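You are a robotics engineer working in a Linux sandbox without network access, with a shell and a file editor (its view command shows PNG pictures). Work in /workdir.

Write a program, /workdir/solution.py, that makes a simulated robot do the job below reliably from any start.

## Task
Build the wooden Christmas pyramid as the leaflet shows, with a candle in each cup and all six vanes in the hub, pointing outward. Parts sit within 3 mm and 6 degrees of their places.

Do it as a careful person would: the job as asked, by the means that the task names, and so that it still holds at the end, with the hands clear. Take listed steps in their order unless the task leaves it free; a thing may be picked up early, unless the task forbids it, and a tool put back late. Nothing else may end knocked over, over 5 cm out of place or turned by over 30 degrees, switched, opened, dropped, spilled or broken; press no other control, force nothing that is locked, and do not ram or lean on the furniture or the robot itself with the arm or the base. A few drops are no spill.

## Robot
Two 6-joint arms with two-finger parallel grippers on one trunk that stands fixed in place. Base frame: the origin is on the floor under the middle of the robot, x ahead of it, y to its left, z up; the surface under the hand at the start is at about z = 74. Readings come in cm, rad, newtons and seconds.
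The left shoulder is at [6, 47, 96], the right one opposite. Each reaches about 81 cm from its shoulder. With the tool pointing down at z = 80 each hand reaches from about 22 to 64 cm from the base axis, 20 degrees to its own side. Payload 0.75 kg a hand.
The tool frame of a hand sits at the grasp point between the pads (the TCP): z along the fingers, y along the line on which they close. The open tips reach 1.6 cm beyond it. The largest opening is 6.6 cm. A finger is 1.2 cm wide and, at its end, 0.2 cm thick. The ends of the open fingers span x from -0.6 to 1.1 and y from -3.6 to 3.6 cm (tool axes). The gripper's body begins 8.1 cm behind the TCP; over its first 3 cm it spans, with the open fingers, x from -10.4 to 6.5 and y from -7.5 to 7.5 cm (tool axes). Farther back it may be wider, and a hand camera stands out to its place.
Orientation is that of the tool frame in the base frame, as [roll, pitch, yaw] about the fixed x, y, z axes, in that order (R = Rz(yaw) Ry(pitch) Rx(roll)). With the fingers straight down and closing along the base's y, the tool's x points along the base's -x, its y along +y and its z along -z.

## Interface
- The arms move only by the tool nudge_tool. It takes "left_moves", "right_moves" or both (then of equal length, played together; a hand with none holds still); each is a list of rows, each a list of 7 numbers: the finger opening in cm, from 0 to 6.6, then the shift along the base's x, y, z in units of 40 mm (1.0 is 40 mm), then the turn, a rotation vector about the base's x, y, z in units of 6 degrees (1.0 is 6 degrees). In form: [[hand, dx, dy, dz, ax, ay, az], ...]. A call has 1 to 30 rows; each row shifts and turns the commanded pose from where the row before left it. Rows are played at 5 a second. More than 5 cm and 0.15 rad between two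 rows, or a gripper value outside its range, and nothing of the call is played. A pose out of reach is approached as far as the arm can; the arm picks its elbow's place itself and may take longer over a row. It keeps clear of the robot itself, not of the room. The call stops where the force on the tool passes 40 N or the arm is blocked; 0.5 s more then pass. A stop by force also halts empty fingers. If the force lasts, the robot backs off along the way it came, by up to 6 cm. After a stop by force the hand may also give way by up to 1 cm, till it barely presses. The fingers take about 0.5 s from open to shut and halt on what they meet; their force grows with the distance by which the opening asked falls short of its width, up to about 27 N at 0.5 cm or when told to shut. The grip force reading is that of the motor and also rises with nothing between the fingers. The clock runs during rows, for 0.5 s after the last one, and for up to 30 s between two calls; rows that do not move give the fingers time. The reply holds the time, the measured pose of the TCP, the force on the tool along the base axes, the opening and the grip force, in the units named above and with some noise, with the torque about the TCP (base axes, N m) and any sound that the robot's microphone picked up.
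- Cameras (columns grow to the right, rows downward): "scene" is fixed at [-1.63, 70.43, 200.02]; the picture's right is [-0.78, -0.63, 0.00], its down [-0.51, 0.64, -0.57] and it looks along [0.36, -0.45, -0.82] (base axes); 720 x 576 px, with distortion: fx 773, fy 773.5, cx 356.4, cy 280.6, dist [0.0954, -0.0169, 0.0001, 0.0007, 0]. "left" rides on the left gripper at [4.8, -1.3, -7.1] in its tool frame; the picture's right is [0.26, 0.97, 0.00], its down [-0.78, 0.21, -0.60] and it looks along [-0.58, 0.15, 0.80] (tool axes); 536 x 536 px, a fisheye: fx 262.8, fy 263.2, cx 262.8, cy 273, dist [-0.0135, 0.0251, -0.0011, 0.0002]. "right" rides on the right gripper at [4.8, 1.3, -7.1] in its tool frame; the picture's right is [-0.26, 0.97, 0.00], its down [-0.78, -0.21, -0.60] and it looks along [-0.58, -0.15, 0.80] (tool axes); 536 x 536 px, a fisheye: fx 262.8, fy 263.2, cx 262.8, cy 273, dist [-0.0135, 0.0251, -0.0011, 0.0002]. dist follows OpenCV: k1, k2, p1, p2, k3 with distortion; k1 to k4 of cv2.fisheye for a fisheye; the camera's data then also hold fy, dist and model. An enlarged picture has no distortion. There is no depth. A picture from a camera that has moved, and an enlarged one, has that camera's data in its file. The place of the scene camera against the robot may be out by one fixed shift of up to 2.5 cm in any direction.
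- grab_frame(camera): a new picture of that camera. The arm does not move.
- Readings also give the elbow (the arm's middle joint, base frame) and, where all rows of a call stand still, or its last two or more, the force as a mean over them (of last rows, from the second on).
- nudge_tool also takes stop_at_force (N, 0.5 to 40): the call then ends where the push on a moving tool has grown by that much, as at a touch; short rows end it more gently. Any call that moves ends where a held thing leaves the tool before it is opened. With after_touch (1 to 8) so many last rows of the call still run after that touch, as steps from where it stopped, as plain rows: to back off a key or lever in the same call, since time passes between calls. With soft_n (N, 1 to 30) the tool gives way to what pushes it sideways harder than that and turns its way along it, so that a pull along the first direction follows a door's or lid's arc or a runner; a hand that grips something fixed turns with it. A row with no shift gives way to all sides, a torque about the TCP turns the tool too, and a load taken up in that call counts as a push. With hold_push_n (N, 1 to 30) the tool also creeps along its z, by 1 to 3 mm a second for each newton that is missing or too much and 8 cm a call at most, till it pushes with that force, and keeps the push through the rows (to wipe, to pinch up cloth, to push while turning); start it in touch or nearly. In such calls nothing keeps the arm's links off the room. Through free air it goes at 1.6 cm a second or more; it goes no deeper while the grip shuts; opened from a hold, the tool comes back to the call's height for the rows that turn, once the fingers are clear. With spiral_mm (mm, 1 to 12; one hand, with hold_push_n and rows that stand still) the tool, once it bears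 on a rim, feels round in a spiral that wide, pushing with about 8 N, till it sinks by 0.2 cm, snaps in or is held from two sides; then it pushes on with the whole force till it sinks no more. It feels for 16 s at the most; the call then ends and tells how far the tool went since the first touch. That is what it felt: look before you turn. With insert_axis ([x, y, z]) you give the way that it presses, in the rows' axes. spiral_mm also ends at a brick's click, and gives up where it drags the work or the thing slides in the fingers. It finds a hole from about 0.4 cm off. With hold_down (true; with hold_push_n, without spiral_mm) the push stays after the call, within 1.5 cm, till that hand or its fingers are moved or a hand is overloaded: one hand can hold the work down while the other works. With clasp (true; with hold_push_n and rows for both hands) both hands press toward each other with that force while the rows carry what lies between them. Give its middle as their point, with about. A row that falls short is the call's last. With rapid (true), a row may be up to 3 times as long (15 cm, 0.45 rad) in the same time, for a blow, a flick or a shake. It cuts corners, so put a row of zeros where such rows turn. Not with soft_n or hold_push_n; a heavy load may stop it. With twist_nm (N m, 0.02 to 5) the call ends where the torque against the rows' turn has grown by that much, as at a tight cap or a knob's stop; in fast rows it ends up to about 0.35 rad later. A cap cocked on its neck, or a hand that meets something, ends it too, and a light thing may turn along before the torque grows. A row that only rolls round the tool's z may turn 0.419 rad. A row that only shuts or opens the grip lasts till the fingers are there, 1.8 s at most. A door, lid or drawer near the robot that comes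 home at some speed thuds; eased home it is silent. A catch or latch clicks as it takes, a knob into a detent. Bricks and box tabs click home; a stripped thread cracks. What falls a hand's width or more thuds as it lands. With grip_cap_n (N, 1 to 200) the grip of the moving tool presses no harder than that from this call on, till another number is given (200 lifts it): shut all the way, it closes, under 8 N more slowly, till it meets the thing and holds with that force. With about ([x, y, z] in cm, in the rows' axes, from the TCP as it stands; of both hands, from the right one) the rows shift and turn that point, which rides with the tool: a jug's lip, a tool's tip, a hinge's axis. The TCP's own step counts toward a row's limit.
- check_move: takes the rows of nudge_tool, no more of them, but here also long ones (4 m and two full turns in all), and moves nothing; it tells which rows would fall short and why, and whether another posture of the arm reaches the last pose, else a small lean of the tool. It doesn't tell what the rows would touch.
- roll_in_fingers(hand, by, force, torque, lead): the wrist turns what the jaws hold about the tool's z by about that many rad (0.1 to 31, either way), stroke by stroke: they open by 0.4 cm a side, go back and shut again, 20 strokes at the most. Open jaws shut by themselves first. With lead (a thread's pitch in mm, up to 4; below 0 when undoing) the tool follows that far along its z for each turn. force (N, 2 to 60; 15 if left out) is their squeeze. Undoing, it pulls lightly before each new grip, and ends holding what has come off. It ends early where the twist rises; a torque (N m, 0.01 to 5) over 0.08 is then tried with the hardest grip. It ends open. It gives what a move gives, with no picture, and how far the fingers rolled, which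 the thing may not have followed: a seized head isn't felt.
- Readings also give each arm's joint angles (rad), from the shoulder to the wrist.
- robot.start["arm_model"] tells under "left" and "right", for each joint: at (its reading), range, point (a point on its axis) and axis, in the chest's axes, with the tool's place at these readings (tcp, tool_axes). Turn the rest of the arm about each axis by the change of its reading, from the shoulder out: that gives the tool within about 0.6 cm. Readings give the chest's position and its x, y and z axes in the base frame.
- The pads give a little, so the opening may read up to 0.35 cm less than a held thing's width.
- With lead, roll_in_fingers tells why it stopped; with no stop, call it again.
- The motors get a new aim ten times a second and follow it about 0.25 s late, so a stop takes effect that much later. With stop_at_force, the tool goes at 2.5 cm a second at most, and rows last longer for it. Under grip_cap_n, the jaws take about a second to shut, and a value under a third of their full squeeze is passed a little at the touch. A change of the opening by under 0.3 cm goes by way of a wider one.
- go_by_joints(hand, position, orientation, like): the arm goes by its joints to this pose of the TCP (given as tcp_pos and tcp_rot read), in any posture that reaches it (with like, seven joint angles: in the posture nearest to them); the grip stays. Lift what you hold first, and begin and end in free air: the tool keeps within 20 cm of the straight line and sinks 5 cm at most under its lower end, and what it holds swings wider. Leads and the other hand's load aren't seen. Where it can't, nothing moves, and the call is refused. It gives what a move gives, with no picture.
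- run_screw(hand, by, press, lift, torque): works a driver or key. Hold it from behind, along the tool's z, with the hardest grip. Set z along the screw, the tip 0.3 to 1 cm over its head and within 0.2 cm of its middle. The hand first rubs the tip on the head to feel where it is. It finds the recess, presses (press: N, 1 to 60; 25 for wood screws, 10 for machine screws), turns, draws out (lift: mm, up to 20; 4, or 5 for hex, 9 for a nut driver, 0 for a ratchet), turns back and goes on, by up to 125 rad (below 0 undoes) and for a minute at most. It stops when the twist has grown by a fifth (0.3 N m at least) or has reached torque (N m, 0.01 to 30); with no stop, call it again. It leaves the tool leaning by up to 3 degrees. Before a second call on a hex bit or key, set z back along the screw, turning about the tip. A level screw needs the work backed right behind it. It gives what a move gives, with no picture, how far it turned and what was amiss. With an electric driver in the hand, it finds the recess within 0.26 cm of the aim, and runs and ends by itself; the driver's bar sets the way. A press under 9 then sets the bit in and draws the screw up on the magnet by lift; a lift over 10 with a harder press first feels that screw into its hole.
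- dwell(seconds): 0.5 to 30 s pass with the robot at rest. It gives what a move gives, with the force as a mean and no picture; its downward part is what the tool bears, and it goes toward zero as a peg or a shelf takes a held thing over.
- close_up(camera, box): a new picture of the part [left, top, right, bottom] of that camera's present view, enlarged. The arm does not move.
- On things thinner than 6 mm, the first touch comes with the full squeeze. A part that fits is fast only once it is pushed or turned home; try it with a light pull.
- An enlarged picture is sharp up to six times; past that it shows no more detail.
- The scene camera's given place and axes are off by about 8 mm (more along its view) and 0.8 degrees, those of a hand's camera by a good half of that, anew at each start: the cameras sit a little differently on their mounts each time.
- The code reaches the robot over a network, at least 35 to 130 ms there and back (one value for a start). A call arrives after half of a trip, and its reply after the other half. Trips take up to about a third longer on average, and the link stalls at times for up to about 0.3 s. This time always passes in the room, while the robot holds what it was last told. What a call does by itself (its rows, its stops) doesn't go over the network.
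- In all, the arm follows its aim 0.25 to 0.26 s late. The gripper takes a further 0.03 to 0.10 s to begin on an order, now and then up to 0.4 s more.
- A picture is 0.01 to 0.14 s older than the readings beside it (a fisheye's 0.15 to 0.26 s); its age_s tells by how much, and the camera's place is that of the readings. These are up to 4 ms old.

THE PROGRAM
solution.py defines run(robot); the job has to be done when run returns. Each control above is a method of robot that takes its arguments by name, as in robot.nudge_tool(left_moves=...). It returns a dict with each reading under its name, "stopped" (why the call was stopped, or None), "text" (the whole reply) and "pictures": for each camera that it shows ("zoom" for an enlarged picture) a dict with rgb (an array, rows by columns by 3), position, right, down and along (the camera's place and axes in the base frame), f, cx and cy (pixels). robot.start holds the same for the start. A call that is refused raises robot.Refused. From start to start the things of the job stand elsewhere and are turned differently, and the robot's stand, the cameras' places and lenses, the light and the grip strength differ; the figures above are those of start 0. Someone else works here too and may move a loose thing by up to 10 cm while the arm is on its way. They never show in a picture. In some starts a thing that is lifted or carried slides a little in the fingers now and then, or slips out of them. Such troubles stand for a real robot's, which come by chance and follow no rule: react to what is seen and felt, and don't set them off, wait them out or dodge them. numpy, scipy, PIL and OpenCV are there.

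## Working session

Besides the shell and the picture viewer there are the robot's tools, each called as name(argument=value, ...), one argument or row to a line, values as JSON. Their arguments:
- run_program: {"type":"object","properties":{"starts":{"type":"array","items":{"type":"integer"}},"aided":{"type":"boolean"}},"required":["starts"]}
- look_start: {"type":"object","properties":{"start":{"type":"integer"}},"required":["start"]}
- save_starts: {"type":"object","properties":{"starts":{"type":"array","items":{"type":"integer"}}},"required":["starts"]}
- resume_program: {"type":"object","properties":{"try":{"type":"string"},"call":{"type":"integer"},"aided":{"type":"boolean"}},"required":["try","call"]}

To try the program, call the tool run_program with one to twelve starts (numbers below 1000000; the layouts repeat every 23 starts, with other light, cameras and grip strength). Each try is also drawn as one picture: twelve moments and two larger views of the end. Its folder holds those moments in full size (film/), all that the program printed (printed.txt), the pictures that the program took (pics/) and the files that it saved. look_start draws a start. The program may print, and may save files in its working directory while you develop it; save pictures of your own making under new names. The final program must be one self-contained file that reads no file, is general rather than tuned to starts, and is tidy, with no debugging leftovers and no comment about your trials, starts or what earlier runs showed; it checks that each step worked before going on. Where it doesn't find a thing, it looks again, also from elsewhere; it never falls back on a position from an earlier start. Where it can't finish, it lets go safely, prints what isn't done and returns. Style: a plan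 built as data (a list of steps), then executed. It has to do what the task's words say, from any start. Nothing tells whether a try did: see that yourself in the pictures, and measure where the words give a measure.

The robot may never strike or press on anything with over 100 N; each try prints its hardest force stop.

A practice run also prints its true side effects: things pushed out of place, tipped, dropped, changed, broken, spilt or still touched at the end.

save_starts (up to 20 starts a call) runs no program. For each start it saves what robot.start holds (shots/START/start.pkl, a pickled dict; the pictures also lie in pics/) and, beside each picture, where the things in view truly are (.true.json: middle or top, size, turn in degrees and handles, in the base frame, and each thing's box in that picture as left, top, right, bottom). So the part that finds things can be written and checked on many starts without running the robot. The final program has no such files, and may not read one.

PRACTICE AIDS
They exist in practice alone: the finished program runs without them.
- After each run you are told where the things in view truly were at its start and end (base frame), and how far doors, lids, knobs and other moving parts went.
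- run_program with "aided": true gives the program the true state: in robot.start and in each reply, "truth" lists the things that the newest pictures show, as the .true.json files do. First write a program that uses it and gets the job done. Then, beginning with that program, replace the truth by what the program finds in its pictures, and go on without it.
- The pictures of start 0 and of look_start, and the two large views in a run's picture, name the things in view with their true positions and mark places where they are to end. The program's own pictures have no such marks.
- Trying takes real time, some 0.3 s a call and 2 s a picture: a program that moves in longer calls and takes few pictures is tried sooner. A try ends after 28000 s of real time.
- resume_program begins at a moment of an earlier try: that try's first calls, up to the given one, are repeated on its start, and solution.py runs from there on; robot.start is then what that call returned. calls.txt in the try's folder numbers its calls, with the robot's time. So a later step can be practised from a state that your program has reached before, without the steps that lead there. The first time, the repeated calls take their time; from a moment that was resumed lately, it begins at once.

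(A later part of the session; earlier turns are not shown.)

```bash
cd /workdir && cat src/35_kin.py src/37_body.py src/40_view.py src/45_belief.py
```

```text
# ---------------------------------------------------------------- arm kinematics

SIDE = {"left": -1, "right": 1}
OTHER = {"left": "right", "right": "left"}
UPPER, FORE, HAND, BEND = 30.585, 30.0, 19.97, 0.196
LOW = np.array([-1.4, -1.6, 0.5, -2.8, 0.22, -2.88])
HIGH = np.array([1.5, 1.17, 2.9, 2.8, 2.08, 2.88])
PARK = np.array([0.0, -0.9, 2.35, 0.0, 1.1, 0.0])


def about_z(a):
    c, s = np.cos(a), np.sin(a)
    return np.array([[c, -s, 0], [s, c, 0], [0, 0, 1]])


def about_y(a):
    c, s = np.cos(a), np.sin(a)
    return np.array([[c, 0, s], [0, 1, 0], [-s, 0, c]])


def shoulder(hand):
    return np.array([6.0, -47.0 * SIDE[hand], 96.0])


def chain(hand, q):
    """The tool's pose, and a point and the axis of each joint."""
    s, root = SIDE[hand], shoulder(hand)
    waist = about_z(s * q[0])
    elbow = root + UPPER * waist @ about_y(q[1] + BEND)[:, 2]
    fore = waist @ about_y(q[1] + q[2]) @ about_z(s * q[3])
    wrist = elbow + FORE * fore[:, 2]
    R = fore @ about_y(q[4]) @ about_z(s * q[5])
    axes = np.array([s * Z, waist[:, 1], waist[:, 1], s * fore[:, 2], fore[:, 1], s * R[:, 2]])
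    return pose(R, wrist + HAND * R[:, 2]), np.array([root, root, elbow, wrist, wrist, wrist]), axes


def forward(hand, q):
    return chain(hand, q)[0]


def jacobian(hand, q):
    T, points, axes = chain(hand, q)
    return np.vstack([np.cross(axes, T[:3, 3] - points).T, axes.T])


def joints_for(hand, T):
    """Elbow-up joint angles for one tool pose or a stack of them."""
    s = SIDE[hand]
    x, y, z = np.moveaxis(T[..., :3, 3] - HAND * T[..., :3, 2] - shoulder(hand), -1, 0)
    waist, r = np.arctan2(y, x), np.hypot(x, y)
    fold = np.arccos(np.clip((r * r + z * z - UPPER ** 2 - FORE ** 2) / (2 * UPPER * FORE), -1, 1))
    lean = np.arctan2(r, z) - np.arctan2(FORE * np.sin(fold), UPPER + FORE * np.cos(fold))
    pitch = lean + fold
    across = np.stack([-np.sin(waist), np.cos(waist), 0 * waist], -1)
    along = np.stack([np.cos(waist) * np.sin(pitch), np.sin(waist) * np.sin(pitch), np.cos(pitch)], -1)
    M = np.stack([np.cross(across, along), across, along], -2) @ T[..., :3, :3]
    return np.stack([s * waist, lean - BEND, fold + BEND, s * np.arctan2(M[..., 1, 2], M[..., 0, 2]),
                     np.arccos(np.clip(M[..., 2, 2], -1, 1)), s * np.arctan2(M[..., 2, 1], -M[..., 2, 0])], -1)


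def slack(q):
    """How far a posture stays from the joints' ends and from singular postures."""
    return np.minimum(q - LOW, HIGH - q).min(-1)


def gravity(hand, q):
    """The torque of the arm's weight on each joint, in N m."""
    T, points, axes = chain(hand, q)
    centres = np.array([(points[1] + 2 * points[2]) / 3, (points[2] + points[3]) / 2, points[3] + 8 * T[:3, 2]])
    carried = np.array([[0, 0, 0], [1, 1, 1], [0, 1, 1], [0, 0, 1], [0, 0, 1], [0, 0, 1]]) * [0.08, 0.08, 0.08]
    levers = ((centres[None] - points[:, None]) * carried[..., None]).sum(1)
    return (np.cross(levers, -Z) * axes).sum(1)


def make_finger(side):
    """A finger in the tool's axes, with the jaws shut."""
    def corner(x, z, outer):
        return np.array([x, side * (0.02 + 0.097 * (1.5 - z) + outer * (0.2 + 0.348 * (1.5 - z))), z])

    finger = Shape()
    blade = [(2.0, -4.3), (0.87, 1.6), (-0.14, 1.6), (-2.5, -5.0)]
    faces = unit([[0, -side, -0.097], [0, side, 0.445]])
    for a, b in zip(blade, blade[1:]):
        for outer, face in enumerate(faces):
            finger.line(corner(*a, outer), corner(*b, outer), face, unit([b[1] - a[1], 0, a[0] - b[0]]), BLACK)
    root = [(2.0, -4.3), (3.0, -4.9), (3.2, -5.8), (2.6, -8.1), (-2.6, -8.1), (-2.5, -5.0)]
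    for outline in (blade, root):
        finger.hulls.append(np.array([corner(*a, outer) for a in outline for outer in (0, 1)]))
        finger.cover(finger.hulls[-1], faces[0], BLACK)
    return finger.done()


def make_palm(side):
    palm = Shape().box([-2.5, -7.8, -10.7], [2.2, 7.8, -7.8], BLACK).box([-3.5, -3.4, -22], [3, 3.4, -10], BLACK)
    palm.box([-11, -2.8, -15], [-3, 2.8, -10], BLACK)
    return palm.box([2, 1.3 * side - 1.4, -9.5], [6.8, 1.3 * side + 1.4, -6.6], BLACK).done()


FINGERS = {side: make_finger(side) for side in (-1, 1)}
PALMS = {hand: make_palm(side) for hand, side in SIDE.items()}
LINK = Shape().turned([(3.2, -3), (3.2, FORE + 2)], BLACK).done()
BEAM_CORNER = np.array([17.0, 86.0])
MOUNTS = {hand: pose(turn(Z * side * 14.8 * DEG) @ turn(-Y * 36.6 * DEG) @ turn(Z * 90 * DEG), [4.82, 1.29 * side, -7.11])
          for hand, side in SIDE.items()}


def finger_bodies(T, opening):
    return [(FINGERS[side], shifted(T, T[:3, 1] * side * opening / 2)) for side in (-1, 1)]


def arm_bodies(hand, T, opening):
    """Fingers, palm, forearm and upper arm, each as (shape, pose)."""
    _, joints, axes = chain(hand, joints_for(hand, T))
    bodies = finger_bodies(T, opening) + [(PALMS[hand], T)]
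    for k in (2, 1):
        along = unit(joints[k + 1] - joints[k])
        bodies.append((LINK, pose(np.c_[np.cross(axes[1], along), axes[1], along], joints[k])))
    return bodies


def clearance(movers, others, limit):
    """The least distance between two lists of bodies, up to the limit."""
    if not others:
        return limit
    middles = np.array([place(T, shape.middle) for shape, T in others])
    radii = np.array([shape.radius for shape, _ in others])
    for shape, T in movers:
        for k in np.flatnonzero(shape.beyond(unplace(T, middles)) < radii + limit):
            other, between = others[k][0], inverse(others[k][1]) @ T
            limit = other.distance(place(between, shape.cloud), limit)
            limit = shape.distance(unplace(between, other.cloud), limit)
    return limit


def headroom(bodies):
    return min((shape.corners @ T[2, :3]).min() + T[2, 3] for shape, T in bodies) - TABLE


def concealed(bodies, eye, points):
    """Which points the bodies hide from the eye."""
    hidden = np.zeros(len(points), bool)
    rays = unit(points - eye)
    for shape, T in bodies:
        to = place(T, shape.middle) - eye
        if len(points) and to @ to - max((rays @ to).max(), 0) ** 2 < (shape.radius + 0.1) ** 2:
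            hidden |= shape.hides(unplace(T, eye), unplace(T, points), 0.08 if shape.colour == BLACK else 0.02)
    return hidden


# ---------------------------------------------------------------- pictures

LENS_RIM, PALM_RIM = 1.03, 0.6


def likeness(rgb):
    """How well colours match each material, along a new last axis."""
    level = np.log(rgb + np.float32(8))
    rg, gb, light = level[..., 0] - level[..., 1], level[..., 1] - level[..., 2], rgb.max(-1)
    return np.stack([
        ramp(rg + gb, 0.12, 0.28) * ramp(rg + 0.4 * gb, 0.05, 0.13) * ramp(gb - rg, -0.2, -0.05),
        ramp(rg, 0.03, 0.15) * ramp(rg - gb, 0.85, 0.6) * ramp(gb - rg, 0.3, 0.1),
        ramp(rg - gb, 0.22, 0.45) * ramp(rg, 0.22, 0.42),
        ramp(gb - rg, 0.2, 0.4) * ramp(rg, -0.02, -0.12),
        ramp(gb - rg, 0.1, 0.3) * ramp(gb, 0.35, 0.6) * ramp(rg, -0.15, -0.05),
        ramp(light, 100, 70) * ramp(np.abs(rg) + np.abs(gb), 0.5, 0.3),
        ramp(light, 100, 140) * ramp(rg + gb, -0.1, 0) * ramp(rg + gb, 0.6, 0.45),
        ramp(rg + gb, -0.04, -0.12) * ramp(gb, 0.08, 0.03) * ramp(light, 60, 90),
        np.ones_like(rg)], -1)


class View:
    """One picture with its lens and, once situated, the place of its camera."""

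    def __init__(self, picture):
        self.arm = self.readings = self.T = self.robot = None
        self.rgb = cv2.GaussianBlur(np.asarray(picture["rgb"], np.float32), (0, 0), 0.7)
        self.size = np.array(self.rgb.shape[1::-1])
        self.focal = np.array([picture["f"], picture.get("fy", picture["f"])])
        self.centre = np.array([picture["cx"], picture["cy"]])
        self.fisheye = picture.get("model") == "fisheye"
        self.dist = picture.get("dist")

    @cached_property
    def materials(self):
        return np.moveaxis(likeness(self.rgb) * 255, -1, 0).astype(np.uint8)

    def project(self, points):
        """Pixels of points in the camera's axes."""
        flat, depth, k = points[..., :2], points[..., 2:], self.dist
        if self.fisheye:
            r = norm(flat, axis=-1, keepdims=True) + 1e-9
            a = np.arctan2(r, depth)
            flat = flat / r * a * np.polyval([*k[3::-1], 1], np.minimum(a * a, 2.5))
        else:
            flat = flat / np.maximum(depth, 0.01)
            if k is not None:
                r2 = np.minimum((flat * flat).sum(-1, keepdims=True), 1.5)
                skew = np.array([k[3], k[2]])
                flat = flat * (1 + k[0] * r2 + k[1] * r2 * r2 + 2 * (flat @ skew)[..., None]) + r2 * skew
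        return flat * self.focal + self.centre

    def holds(self, pixels, border=3):
        inside = ((pixels > border) & (pixels < self.size - 1 - border)).all(-1)
        if self.fisheye:
            angles = (pixels - self.centre) / self.focal
            inside &= (norm(angles, axis=-1) < LENS_RIM) & (angles[..., 1] < PALM_RIM)
        return inside

    def uncovered(self, bodies):
        """The pixels that show none of the bodies."""
        mask = np.ones(self.size[::-1], np.uint8)
        for shape, T in bodies:
            for hull in shape.hulls:
                if len(hull) <= 16:
                    hull = (hull[:, None] + hull).reshape(-1, 3) / 2
                points = place(inverse(self.T) @ T, hull)
                points = points[points[:, 2] > 0.15 * norm(points, axis=1)]
                if len(points):
                    outline = cv2.convexHull(self.project(points).round().astype(np.int32))
                    cv2.polylines(cv2.fillConvexPoly(mask, outline, 0), [outline], True, 0, 3)
        return mask > 0

    def votes(self, points, colour, mask):
        """How well the colour shows at each point, and whether the point is in view and on the mask."""
        pixels = self.project(unplace(self.T, points).astype(np.float32))
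        u, v = np.moveaxis(np.clip(pixels + 0.5, 0, self.size - 1).astype(int), -1, 0)
        seen = self.holds(pixels) & mask[v, u]
        return seen * self.materials[colour][v, u] / 255, seen

    def sample(self, pixels):
        flat = pixels.reshape(len(pixels), -1, 2).astype(np.float32)
        found = cv2.remap(self.rgb, flat, None, cv2.INTER_LINEAR, borderMode=cv2.BORDER_REPLICATE)
        return found.reshape(*pixels.shape[:-1], 3)

    def frames(self, points, along, side):
        """Pixel, outward normal in the picture and pixels per cm for edge points in the camera's axes."""
        pixels = self.project(points)
        normals = unit(self.project(points + 1e-3 * along) - pixels)[:, ::-1] * [1, -1]
        scale = ((self.project(points + 1e-3 * side) - pixels) * normals).sum(1) * 1e3
        return pixels, normals * np.sign(scale)[:, None], np.abs(scale)

    def edges_near(self, pixels, normals, colour, rim, reach):
        """The likeliest edges on each normal: their offsets in pixels and their weights."""
        steps = np.arange(-reach - 5, reach + 6)
        lines = pixels[:, None] + steps[:, None] * normals[:, None]
        beside = (normals[:, ::-1] * [1, -1])[:, None, None] * np.array([-2.5, -0.8, 0.8, 2.5])[:, None]
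        strips = self.sample(lines[:, :, None] + beside)
        profile = strips.mean(2)
        level = uniform_filter1d(profile, 13, axis=1, mode="nearest")[:, 1:-1] + 14

        def contrast(change):
            grey = change.mean(-1, keepdims=True)
            return np.sqrt(grey[..., 0] ** 2 + 3 * ((change - grey) ** 2).sum(-1))

        change = profile[:, 2:] - profile[:, :-2]
        level = level[:, 4:-4]
        before, power, after = (contrast(change[:, 4 + k:change.shape[1] - 4 + k] / level) for k in (-1, 0, 1))
        askew = contrast((strips[:, 5:-5, 3] - strips[:, 5:-5, 0]) / level) / 2.5
        match = likeness(profile)[np.arange(len(pixels)), :, colour]
        inner, outer = match[:, 2:-8], match[:, 8:-2]
        match = np.where(rim[:, None], inner * (1 - 0.5 * outer), 0.6 * np.minimum(inner, outer))
        match = np.where(colour[:, None] == HOLE, change[:, 4:-4].sum(-1) < 0, match)
        weight = (0.06 + match) * power ** 2 / (power ** 2 + 0.008) * ramp(askew / (power + 1e-6), 0.7, 0.3)
        weight *= (power > before) & (power >= after) & (power > 0.03)
        offset = steps[5:-5] + np.clip((after - before) / (2 * (2 * power - before - after) + 1e-6), -0.5, 0.5)
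        best = np.argsort(-weight, axis=1)[:, :4]
        return np.take_along_axis(offset, best, 1), np.take_along_axis(weight, best, 1)


# ---------------------------------------------------------------- one estimate of arms, cameras and things

def adjoint(T):
    R = T[:3, :3]
    return np.block([[R, np.cross(T[:3, 3], R.T).T], [0 * R, R]])


def spread(shift, spin, R=np.eye(3)):
    """A pose covariance from deviations along and about the outer axes, in the axes R."""
    axes = np.kron(np.eye(2), R)
    return axes.T @ np.diag(np.r_[np.ones(3) * shift, np.ones(3) * spin] ** 2) @ axes


class Belief:
    """A Kalman filter over a tree of nodes, each of which rides on its parent."""

    def __init__(self):
        self.nodes, self.cov = [], np.zeros((0, 0))

    def add(self, node, cov):
        node.slots = slice(len(self.cov), len(self.cov) + len(cov))
        self.cov = block_diag(self.cov, cov)
        self.nodes.append(node)

    def rates(self, node, other=None):
        """How each error moves the node against the other one, in the node's axes."""
        rates = np.zeros((6, len(self.cov)))
        for link, sign in ((node, 1), (other, -1)):
            while link is not None:
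                rates[:, link.slots] += sign * link.rates()
                link = link.parent
        return adjoint(inverse(node.T)) @ rates

    def fade(self, slots, keep, cov):
        self.cov[slots] *= keep
        self.cov[:, slots] *= keep
        self.cov[slots, slots] += cov

    def correct(self, rates, before, after, change):
        gain = np.linalg.solve(before, rates @ self.cov).T
        self.cov -= gain @ (before - after) @ gain.T
        self.cov = (self.cov + self.cov.T) / 2
        step = gain @ change
        for node in self.nodes:
            node.correct(step[node.slots])


class Frame:
    def __init__(self, belief, parent, local, cov):
        self.belief, self.parent, self.local = belief, parent, local
        belief.add(self, cov)

    @property
    def T(self):
        return self.local if self.parent is None else self.parent.T @ self.local

    def rates(self):
        return adjoint(self.T)

    def correct(self, step):
        self.local = self.local @ twist(step)

    def doubt(self, shift, spin, about):
        """The covariance of shifts along and turns about the axes of another pose."""
        between = adjoint(inverse(self.T) @ about)
        return between @ spread(shift, spin) @ between.T

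    def loosen(self, shift, spin, about):
        self.belief.fade(self.slots, 1, self.doubt(shift, spin, about))

    def put(self, parent, T, shift, spin, about):
        """Forget the old place: the frame now rides on the parent, at about T."""
        self.parent, self.local = parent, T if parent is None else inverse(parent.T) @ T
        self.belief.fade(self.slots, 0, self.doubt(shift, spin, about))


class Thing(Frame):
    def __init__(self, belief, kind):
        super().__init__(belief, None, np.eye(4), np.eye(6))
        self.kind, self.shape = kind, SHAPES[kind]
        self.found, self.handled, self.failures, self.nudges = False, False, [], 0
        self.origin = self.seat = self.grip = None

    @property
    def stack(self):
        """The thing and those on which it rides."""
        return [self] + (self.parent.stack if isinstance(self.parent, Thing) else [])

    @property
    def body(self):
        return self.shape, self.T

    @property
    def middle(self):
        return place(self.T, self.shape.middle)

    def slacken(self):
        """Allow for what the thing may have crept since it was last seen."""
        if self.grip:
            self.loosen(0.01, 0.004, self.parent.T @ pose(p=PINCH))
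        elif self.parent:
            self.loosen(self.shape.play[0] + 0.002, self.shape.play, self.T)
        else:
            self.loosen([0.05, 0.05, 0], 0.003 * Z, pose(p=self.middle))

    def upset(self):
        """The covariance of the sudden shifts that the thing may suffer."""
        if self.grip:
            return self.doubt([0.4, 0.1, 0.4], [0.05, 0.15, 0.05], self.parent.T @ pose(p=PINCH))
        if self.parent:
            return self.doubt([0.02, 0.02, 0.3], 4 * self.shape.play, self.T)
        return self.doubt([0.5, 0.5, 0.05], [0.01, 0.01, 0.15], pose(p=self.middle))

    def lay(self, T, doubt):
        """The thing is loose, at about T; unless it leans on something, the table settles its height and tilt."""
        shape, flat, self.seat = self.shape, on_table(self.shape, T), None
        spin, middle = min(2 * doubt / shape.radius, 0.15), pose(p=place(T, shape.middle))
        if not shape.portable or abs(headroom([(shape, T)])) < 0.25 and angle(flat[:3, 2], T[:3, 2]) < 0.06:
            self.put(None, flat, [doubt, doubt, 0.01], [shape.rocking, shape.rocking, spin], middle)
        else:
            self.put(None, T, doubt, spin, middle)


# ---------------------------------------------------------------- fitting a shape's edges to pictures

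Fit = namedtuple("Fit", "T change cov quality seen")


def edges_in_view(shape, T, view, blockers):
    eye = unplace(T, view.T[:3, 3])
    points, along, side, colour, rim = shape.outline(eye)
    C = inverse(view.T) @ T
    pixels, normals, scale = view.frames(place(C, points), along @ C[:3, :3].T, side @ C[:3, :3].T)
    probes = points + 0.03 * side + 0.06 * unit(eye - points)
    keep = ~shape.hides(eye, probes, -0.015)
    whole = keep.sum()
    keep &= view.holds(pixels)
    blockers = blockers + [body for body in view.robot if body[0] is not shape]
    keep[keep] = ~concealed(blockers, view.T[:3, 3], place(T, (probes + np.outer(colour == HOLE, 0.2 * Z))[keep]))
    if shape.plain:
        rim[rim & keep] = ~shape.hides(eye, 3 * probes[rim & keep] - 2 * eye + 0.3 * side[rim & keep], 0)
    rates = scale[:, None] * np.c_[side, np.cross(points, side)]
    return [v[keep] for v in (pixels, normals, colour.astype(int), rim, scale, rates)], keep.sum() / np.clip(whole, 1, 200)


def settle_on_edges(rates, offsets, weights, noise, stiffness, so_far, steps, widths):
    """Pull each trial step onto the edges with a narrowing tolerance and keep the best one."""
    trust = min(1.0, 60 / len(rates))
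    products = (rates[:, :, None] * rates[:, None]).reshape(-1, 36)
    for width in widths:
        variance = noise ** 2 + width ** 2
        misses = (offsets - (steps @ rates.T)[..., None]).astype(np.float32)
        votes = weights * np.exp(-np.minimum(misses ** 2 / (2 * variance[:, None]).astype(np.float32), 30))
        support = votes.sum(-1)
        pull = trust / (support + 0.1) / variance
        normal = stiffness + ((support * pull) @ products).reshape(-1, 6, 6)
        worth = trust * np.log1p(support / 0.1).sum(1) - 0.5 * ((steps + so_far) @ stiffness * (steps + so_far)).sum(1)
        force = ((votes * offsets).sum(-1) * pull) @ rates - stiffness @ so_far
        steps = np.linalg.solve(normal, force[..., None])[..., 0]
    best = worth.argmax()
    return steps[best], np.linalg.inv(normal[best]), support[best]


def fit(shape, start, cov, views, blockers):
    """The pose near start that lays the shape's edges on those in the views; None if too little shows."""
    T, change, doubt, stiffness = start, np.zeros(6), cov, np.linalg.inv(cov)
    for stage in range(5):
        parts, seen, widest = [], 0, 0
        for view in views:
            (pixels, normals, colour, rim, scale, rates), share = edges_in_view(shape, T, view, blockers)
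            if len(pixels) >= 8:
                reach = int(min(3 * np.sqrt(np.percentile((rates @ doubt * rates).sum(1), 90)) + 4, 48))
                parts.append((rates, *view.edges_near(pixels, normals, colour, rim, reach), scale, rim))
                seen, widest = max(seen, share), max(widest, reach)
        if not parts:
            return None
        rates, offsets, weights, scale, rim = map(np.concatenate, zip(*parts))
        steps = np.zeros((1, 6))
        if stage < 2 and widest > 7:
            steps = np.vstack([steps, 1.2 * RANDOM.multivariate_normal(np.zeros(6), doubt, widest, method="eigh")])
        widths = np.r_[np.geomspace(widest / 5, 0.7, 7), 0.5]
        step, after, support = settle_on_edges(rates, offsets, weights, np.hypot(0.6, 0.015 * scale), stiffness,
                                               change, steps, widths)
        T = T @ twist(step)
        change = np.r_[gap(np.eye(4), inverse(start) @ T)]
        doubt = 2 * after + 0.02 * np.outer(step, step) + (0.04 * cov if stage == 0 else 0)
        if np.abs(rates @ step).max() < 2.5:
            break
    return Fit(T, change, after, np.average(np.minimum(support / 0.25, 1), weights=0.3 + 0.7 * rim), seen)
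```

```bash
cd /workdir && cat src/55_arm.py src/60_cell.py src/65_route.py src/74_grips.py
```

```text
# ---------------------------------------------------------------- driving an arm

class Setback(Exception):
    """A step did not work out; it may be tried again."""


class Arm:
    """One arm: the errors of its readings, and moves that make up for its sag and friction."""

    PLAY = np.array([4.2, 12.3, 7.5, 1.7, 1.3, 3.6]) * 1e-3
    GIVE = np.array([8.0, 2.8, 3.1, 15.0, 14.0, 30.0]) * 1e-3
    WOBBLE = spread(0.06, 0.002)

    def __init__(self, cell, hand):
        self.cell, self.hand, self.parent = cell, hand, None
        self.errors = np.zeros(19)
        self.offsets, self.bending, self.footing, self.wobble = np.split(self.errors, [6, 10, 13])
        deviations = np.r_[0.02, 0.02, 0.02, 0.03, 0.03, 0.045, 0.002, 0.003, 0.01, 0.01, 0.3, 0.3, 0.4]
        cell.belief.add(self, block_diag(np.diag(deviations ** 2), self.WOBBLE))
        self.camera = Frame(cell.belief, self, MOUNTS[hand], spread([0.28, 0.28, 0.55], 0.006))
        self.lens = View(cell.robot.start["pictures"][hand])
        self.q, self.opening = None, WIDE
        self.read(cell.robot.start)
        self.aim = forward(hand, self.q - self.GIVE * gravity(hand, self.q))

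    def read(self, reply):
        hand = self.hand
        q = np.delete(reply[hand + "_joint angles"], 2)
        told = pose(Rotation.from_euler("xyz", reply[hand + "_tcp_rot"]).as_matrix(), reply[hand + "_tcp_pos"])
        J = jacobian(hand, q)[:3]
        q = q + J.T @ np.linalg.solve(J @ J.T + 100 * np.eye(3), told[:3, 3] - forward(hand, q)[:3, 3])
        if self.q is not None:
            keep = np.exp(-max(norm(q - self.q) - 0.003, 0))
            self.wobble *= keep
            self.cell.belief.fade(slice(self.slots.stop - 6, self.slots.stop), keep, (1 - keep ** 2) * self.WOBBLE)
        self.q, self.load, self.width = q, gravity(hand, q), reply[hand + "_gripper_width"]
        self.correct(0)

    def correct(self, step):
        self.errors += step
        bent = self.q + self.offsets + np.r_[0, self.bending, 0] * self.load
        T, self.pivots, self.axes = chain(self.hand, bent)
        self.T = shifted(T, self.footing) @ twist(self.wobble)

    def rates(self):
        screws = np.vstack([np.cross(self.pivots + self.footing, self.axes).T, self.axes.T])
        return np.hstack([screws, (screws * self.load)[:, 1:5], np.eye(6, 3), adjoint(self.T)])

    def readings_for(self, T):
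        """The joint readings at which the tool truly has this pose."""
        q = joints_for(self.hand, shifted(T @ inverse(twist(self.wobble)), -self.footing)) - self.offsets
        return q - np.r_[0, self.bending, 0] * gravity(self.hand, q)

    @property
    def held(self):
        return next((thing for thing in self.cell.kit if thing.parent is self), None)

    @property
    def partner(self):
        return self.cell.arms[OTHER[self.hand]]

    @property
    def bodies(self):
        return arm_bodies(self.hand, self.T, self.width)

    def send(self, aims, **options):
        """Play commanded poses as rows; tell why the robot stopped, if it did."""
        rows, last = [], self.aim
        for aim in aims:
            shift, spin = gap(last, aim)
            count = int(max(norm(shift) / 4.8, norm(spin) / 0.145)) + 1
            row = [float(v) for v in (self.opening, *shift / count / 4, *spin / count / (6 * DEG))]
            rows += [row] * count
            last = aim
        for first in range(0, len(rows), 30):
            reply = self.cell.call("nudge_tool", **{self.hand + "_moves": rows[first:first + 30]}, **options)
            if reply["stopped"]:
                self.aim = forward(self.hand, self.q)
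                return reply["stopped"]
        self.aim = last
        return None

    def follow(self, poses, free=True):
        """Go through true tool poses. In free air, what is left over corrects the next move."""
        aims, last, lead = [], self.q, np.zeros(6)
        for T in poses:
            q = self.readings_for(T)
            lead = np.clip(lead + (q - last) / 0.001, -1, 1)
            command = q + lead * self.PLAY - self.GIVE * gravity(self.hand, q)
            aims.append(forward(self.hand, command))
            last = q
        stopped = self.send(aims + aims[-1:])
        if stopped:
            raise Setback(f"the {self.hand} arm stopped: {stopped}")
        if free:
            miss = last - self.q
            self.aim = forward(self.hand, command - (0.5 + 0.45 * ramp(np.abs(miss), 0.004, 0.012)) * miss)

    def glide(self, T, pace=1.0, free=True):
        """A straight move, at so many cm a row."""
        shift, spin = gap(self.T, T)
        count = int(max(norm(shift), 25 * norm(spin)) / pace) + 1
        self.follow([blend(self.T, T, k / count) for k in range(1, count + 1)], free)

    def miss(self, T, point=PINCH):
        return place(T, point) - place(self.T, point)

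    def settle(self, T, within):
        """Correct until the fingertips are that near their place."""
        for _ in range(6):
            if norm(self.miss(T) * [1, 1, 0.5]) < within and norm(gap(self.T, T)[1]) < 0.02:
                break
            self.glide(T)

    def jaws(self, opening):
        self.opening = float(np.clip(opening, 0, WIDE))
        if self.send([self.aim] * 3):
            self.send([self.aim] * 3)


# ---------------------------------------------------------------- the robot with what it knows of the table

GOOD_FIT = 0.42


class Cell:
    def __init__(self, robot):
        self.robot, self.reply = robot, robot.start
        self.belief, self.table = Belief(), None
        self.kit = [Thing(self.belief, kind) for kind in KIT]
        self.arms = {hand: Arm(self, hand) for hand in SIDE}

    def call(self, name, **arguments):
        reply = getattr(self.robot, name)(**arguments)
        if "left_tcp_pos" in reply:
            self.reply = reply
            self.recall(reply)
        return reply

    def recall(self, reply):
        for arm in self.arms.values():
            arm.read(reply)

    @property
    def things(self):
        """The things whose places are known."""
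        return [thing for thing in self.kit if all(under.found for under in thing.stack)]

    def all(self, kind):
        return [thing for thing in self.things if thing.kind == kind]

    def bodies(self, without=()):
        return [thing.body for thing in self.things if thing not in without]

    def inland(self, points):
        """How far points lie inside the table's edge."""
        return -(points[..., :2] @ self.table[:, :2].T + self.table[:, 2]).max(-1)

    def picture(self, arm, points=None):
        """The wide view of a hand's camera, or a close-up that takes in the points."""
        self.call("dwell", seconds=0.5)
        if points is None:
            view = View(self.call("grab_frame", camera=arm.hand)["pictures"][arm.hand])
        else:
            pixels = arm.lens.project(unplace(arm.camera.T, points))
            low, high = np.clip([pixels.min(0), pixels.max(0)], 50, arm.lens.size - 50)
            half = np.clip((high - low).max() / 2 + 12, 45, 190)
            middle = np.clip((low + high) / 2, 40 + half, arm.lens.size - 40 - half)
            box = [int(v) for v in (*(middle - half), *(middle + half))]
            view = View(self.call("close_up", camera=arm.hand, box=box)["pictures"]["zoom"])
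        view.arm, view.readings = arm, {key: value for key, value in self.reply.items() if key != "pictures"}
        self.situate(view)
        return view

    def situate(self, view):
        """Give the view its camera's place and the parts of the robot that may show in it."""
        arm = view.arm
        view.T, view.robot = arm.camera.T, finger_bodies(arm.T, arm.width) + arm.partner.bodies

    def measure(self, node, shape, view, blockers, jolts=()):
        """Fit a shape that rides on the node and, if it fits well, correct the estimate.

        Jolts are nodes with the covariance of a sudden shift, which is believed only if it fits clearly better.
        """
        self.situate(view)
        rates = self.belief.rates(node, view.arm.camera)
        ray = unplace(node.T, view.T[:3, 3]) - shape.middle
        before = rates @ self.belief.cov @ rates.T + spread(0.008 + 0.0004 * norm(ray), 0.015 / shape.radius)
        before[:3, :3] += np.outer(ray, ray) * 0.003 ** 2
        found = fit(shape, node.T, before, [view], blockers)
        if found and found.quality < 0.72 and found.seen > 0.25 and jolts:
            wider = before + sum(rates[:, link.slots] @ cov @ rates[:, link.slots].T for link, cov in jolts)
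            other = fit(shape, node.T, wider, [view], blockers)
            if other and other.quality > max(found.quality + 0.1, 0.55) and other.seen > 0.25:
                for link, cov in jolts:
                    self.belief.fade(link.slots, 1, cov)
                found, before = other, wider
        if found and found.quality > GOOD_FIT and found.seen > 0.12:
            self.belief.correct(rates, before, found.cov, found.change)
        return found

    def track(self, thing, view, jolt=0.0):
        """How well the view shows the thing near its place, from 0 to 1; None if it can't tell."""
        jolts = [(under, jolt ** 2 * under.upset()) for under in thing.stack if jolt]
        found = self.measure(thing, thing.shape, view, self.bodies([thing]), jolts)
        return found.quality if found and found.seen > (0.12 if found.quality > GOOD_FIT else 0.3) else None

    def scan(self, view):
        """Track everything in a wide view; give the things in whose places it shows the bare table."""
        gone, mask = [], view.uncovered(view.robot)
        for thing in self.things:
            mark, skin = self.track(thing, view), thing.shape.skin
            if mark is not None and mark < GOOD_FIT and not thing.grip and not thing.seat:
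                blue, seen = view.votes(place(thing.T, skin[:, :3] - 0.12 * skin[:, 3:6]), BLUE, mask)
                if blue.sum() > 0.3 * seen.sum() + 5:
                    gone.append(thing)
        return gone


# ---------------------------------------------------------------- ways through free air

class Space:
    """The room that the things, the table and the rest of the robot leave to one arm and its load."""

    def __init__(self, arm, without=(), partner=True):
        self.hand = arm.hand
        self.obstacles = [thing.body for thing in arm.cell.kit if thing not in (arm.held, *without)]
        self.obstacles += arm.partner.bodies if partner else []

    def room(self, T, opening, load=None, limit=5.0):
        movers = arm_bodies(self.hand, T, opening)[:-1] + ([(load[0], T @ load[1])] if load else [])
        corners = np.vstack([place(at, shape.corners) for shape, at in movers])
        limit = min(limit, corners[:, 2].min() - TABLE, (corners[:, ::2] - BEAM_CORNER).max(1).min())
        return clearance(movers, self.obstacles, limit)


def apart(A, B):
    return norm(A[:3, 3] - B[:3, 3]) + 11 * norm(A[:3, :3] - B[:3, :3])


def swing(hand, a, b, step):
    """Tool poses about a step apart, as the joints turn evenly from a to b."""
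    coarse = [forward(hand, q) for q in np.linspace(a, b, 5)]
    count = int(sum(map(apart, coarse, coarse[1:])) / step) + 1
    return [forward(hand, q) for q in np.linspace(a, b, count + 1)[1:]]


def find_route(arm, goal):
    """Postures between which the arm can swing freely to the goal, or None."""
    hand, space, held = arm.hand, Space(arm), arm.held
    load, width = held and (held.shape, held.local), max(arm.width, arm.opening)
    ends = [(T, space.room(T, width, load)) for T in (arm.T, goal)]

    def passable(a, b):
        poses, k = swing(hand, a, b, 1.0), 0
        while k < len(poses):
            room = space.room(poses[k], width, load, 7.0)
            need = min(2.5, *(min(0.7 * r, r - 0.1) + 0.12 * norm(poses[k][:3, 3] - T[:3, 3]) for T, r in ends))
            if room < need:
                return False
            k += max(1, int(room - need + 1))
        return True

    trees = [[[joints_for(hand, T)]] for T, _ in ends]
    if passable(trees[0][0][0], trees[1][0][0]):
        return trees[0][0] + trees[1][0]
    for attempt in range(160):
        mine, theirs = trees[attempt % 2], trees[1 - attempt % 2]
        branch = mine[-1] if attempt < 16 else mine[RANDOM.integers(len(mine))]
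        T = forward(hand, branch[-1])
        q = joints_for(hand, shifted(T, 4 * Z - 2.5 * T[:3, 2] * (attempt % 4 < 2)))
        if attempt >= 16:
            towards = (q, PARK, theirs[-1][-1])[RANDOM.integers(3)]
            q = branch[-1] + RANDOM.uniform(0.1, 1) * (towards - branch[-1] + RANDOM.normal(0, 0.2, 6))
        q = np.clip(q, LOW, HIGH)
        if passable(branch[-1], q):
            mine.append(branch + [q])
            for other in sorted(theirs, key=lambda path: norm(path[-1] - q))[:2]:
                if passable(q, other[-1]):
                    return (mine[-1] + other[::-1])[::-1 if attempt % 2 else 1]
    return None


def travel(arm, goal):
    """Go to the goal through free air."""
    route = find_route(arm, goal)
    if route is None:
        raise Setback(f"no free way for the {arm.hand} arm")
    poses = [T for a, b in zip(route, route[1:]) for T in swing(arm.hand, a, b, 0.5)]
    rows, k = [], 0
    while k < len(poses):
        rows.append(poses[k])
        k += int(min(6 if arm.held else 8, 1.7 * np.sqrt(min(k + 1, len(poses) - k))))
    if rows:
        arm.follow(rows + poses[-1:])


def park(arm):
    goal = forward(arm.hand, PARK)
    if apart(arm.T, goal) > 5:
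        travel(arm, goal)


# ---------------------------------------------------------------- grips

Grip = namedtuple("Grip", "T skew slant width gape cost seating")
STANDOFF = 4.5


def fan(point, closing, along, tilts, width, cost=0.0, seating=0.0, skew=0 * X, gape=None, slant=0 * X):
    """Grips at one point of a part: the tool's pose in the part's axes, tilted about the closing line.

    On the table the jaws may come at the part turned by a skew (degrees), so that closing turns it into line,
    and may set it down turned further by a slant, from which it rolls to rest.
    """
    grips = []
    for tilt in tilts:
        z = turn(closing * tilt * DEG) @ along
        for y in (closing, -closing):
            R = np.c_[np.cross(y, z), y, z]
            T, *turned = (pose(turn(v * DEG) @ R, point) @ pose(p=-PINCH) for v in (0 * X, skew, skew + slant))
            grips.append(Grip(T, *inverse(T) @ turned, width, gape or width + 1.6, cost + (tilt / 110) ** 2, seating))
    return grips


def make_grips():
    _, across, face = BLADE[:3, :3].T
    vane = fan([0.2, 0, 1.0], Y, -Z, range(-10, 51, 10), 1.2, slant=35 * X)
    vane += fan([0.2, 0, 1.0], Y, -Z, (-30, -20), 1.2, 0, np.inf, slant=35 * X)
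    bar = fan([2.5, 0, 0.85], Y, -Z, range(0, 73, 12), 2.6) + fan([5, 0, 0.85], Y, -Z, range(36, 73, 12), 2.6, 1)
    for way in (-1, 1):
        bar += fan([3.2, 0, 0.6], Z, way * Y, range(-40, 41, 20), 1.2, 1)
        for skew, gape in ((25, 5.2), (46, WIDE)):
            bar += fan([1, 0, 0.85], Y, -Z, range(30, 71, 20), 2.6, skew / 15, np.inf, way * skew * Z, gape)
        vane += fan(place(BLADE, [6.6, 0.7 * way, 0]), -way * face, -way * across, range(-40, 81, 20), 0.26, 0, np.inf)
    vane += fan(place(BLADE, [6.7, 0, 0]), across, -face, range(-40, 41, 20), 4.1, 1, np.inf, slant=25 * X)
    vane += fan(place(BLADE, [3.6, 0, 0.05]), across, face, range(-30, 31, 15), 2.45, 1, np.inf, slant=-70 * X)
    for skew in (22, 44, 62):
        vane += fan(place(BLADE, [6.6, -0.7, 0]), face, across, range(-40, 41, 20), 0.26, (skew / 40) ** 2, np.inf,
                    -skew * X, 2.2 + skew / 35)
    return dict(
        base=fan(3.15 * Z, Y, -Z, range(0, 61, 20), 2.1),
        candle=fan(5.4 * Z, Y, -Z, range(0, 91, 10), 1.4),
        spindle=fan(17.5 * Z, Y, -Z, range(0, 76, 15), 1.0) + fan(12.5 * Z, Y, -Z, range(45, 91, 15), 1.0),
        fir=fan(6.55 * Z, Y, -Z, range(30, 91, 10), 2.6) + fan(4.55 * Z, Y, -Z, range(0, 91, 15), 3.6, 0.2),
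        hub=fan(3.7 * Z, Y, -Z, range(0, 71, 14), 2.2) + fan([3.0, 0, 1.1], Z, -X, (-25, 0, 25), 2.2, 6),
        crossbar=bar, vane=vane)


GRIPS = make_grips()
SYMMETRIES = {kind: np.array([pose(about_z(2 * np.pi * k / count)) for k in range(count)])
              for kind, count in dict(candle=24, spindle=24, fir=24, hub=24, crossbar=2, vane=1).items()}


def backed(T, distance=STANDOFF):
    return shifted(T, -distance * T[:3, 2])


def strain(hand, T, least=0.04):
    """How awkward tool poses are for the arm; infinite where it can't take them."""
    q = joints_for(hand, T)
    spare = slack(q)
    return np.where(spare > least, 3 * ramp(spare, 0.35, 0.04) ** 2 + 0.1 * q[..., 3] ** 2 + 0.02 * q[..., 5] ** 2, np.inf)
```

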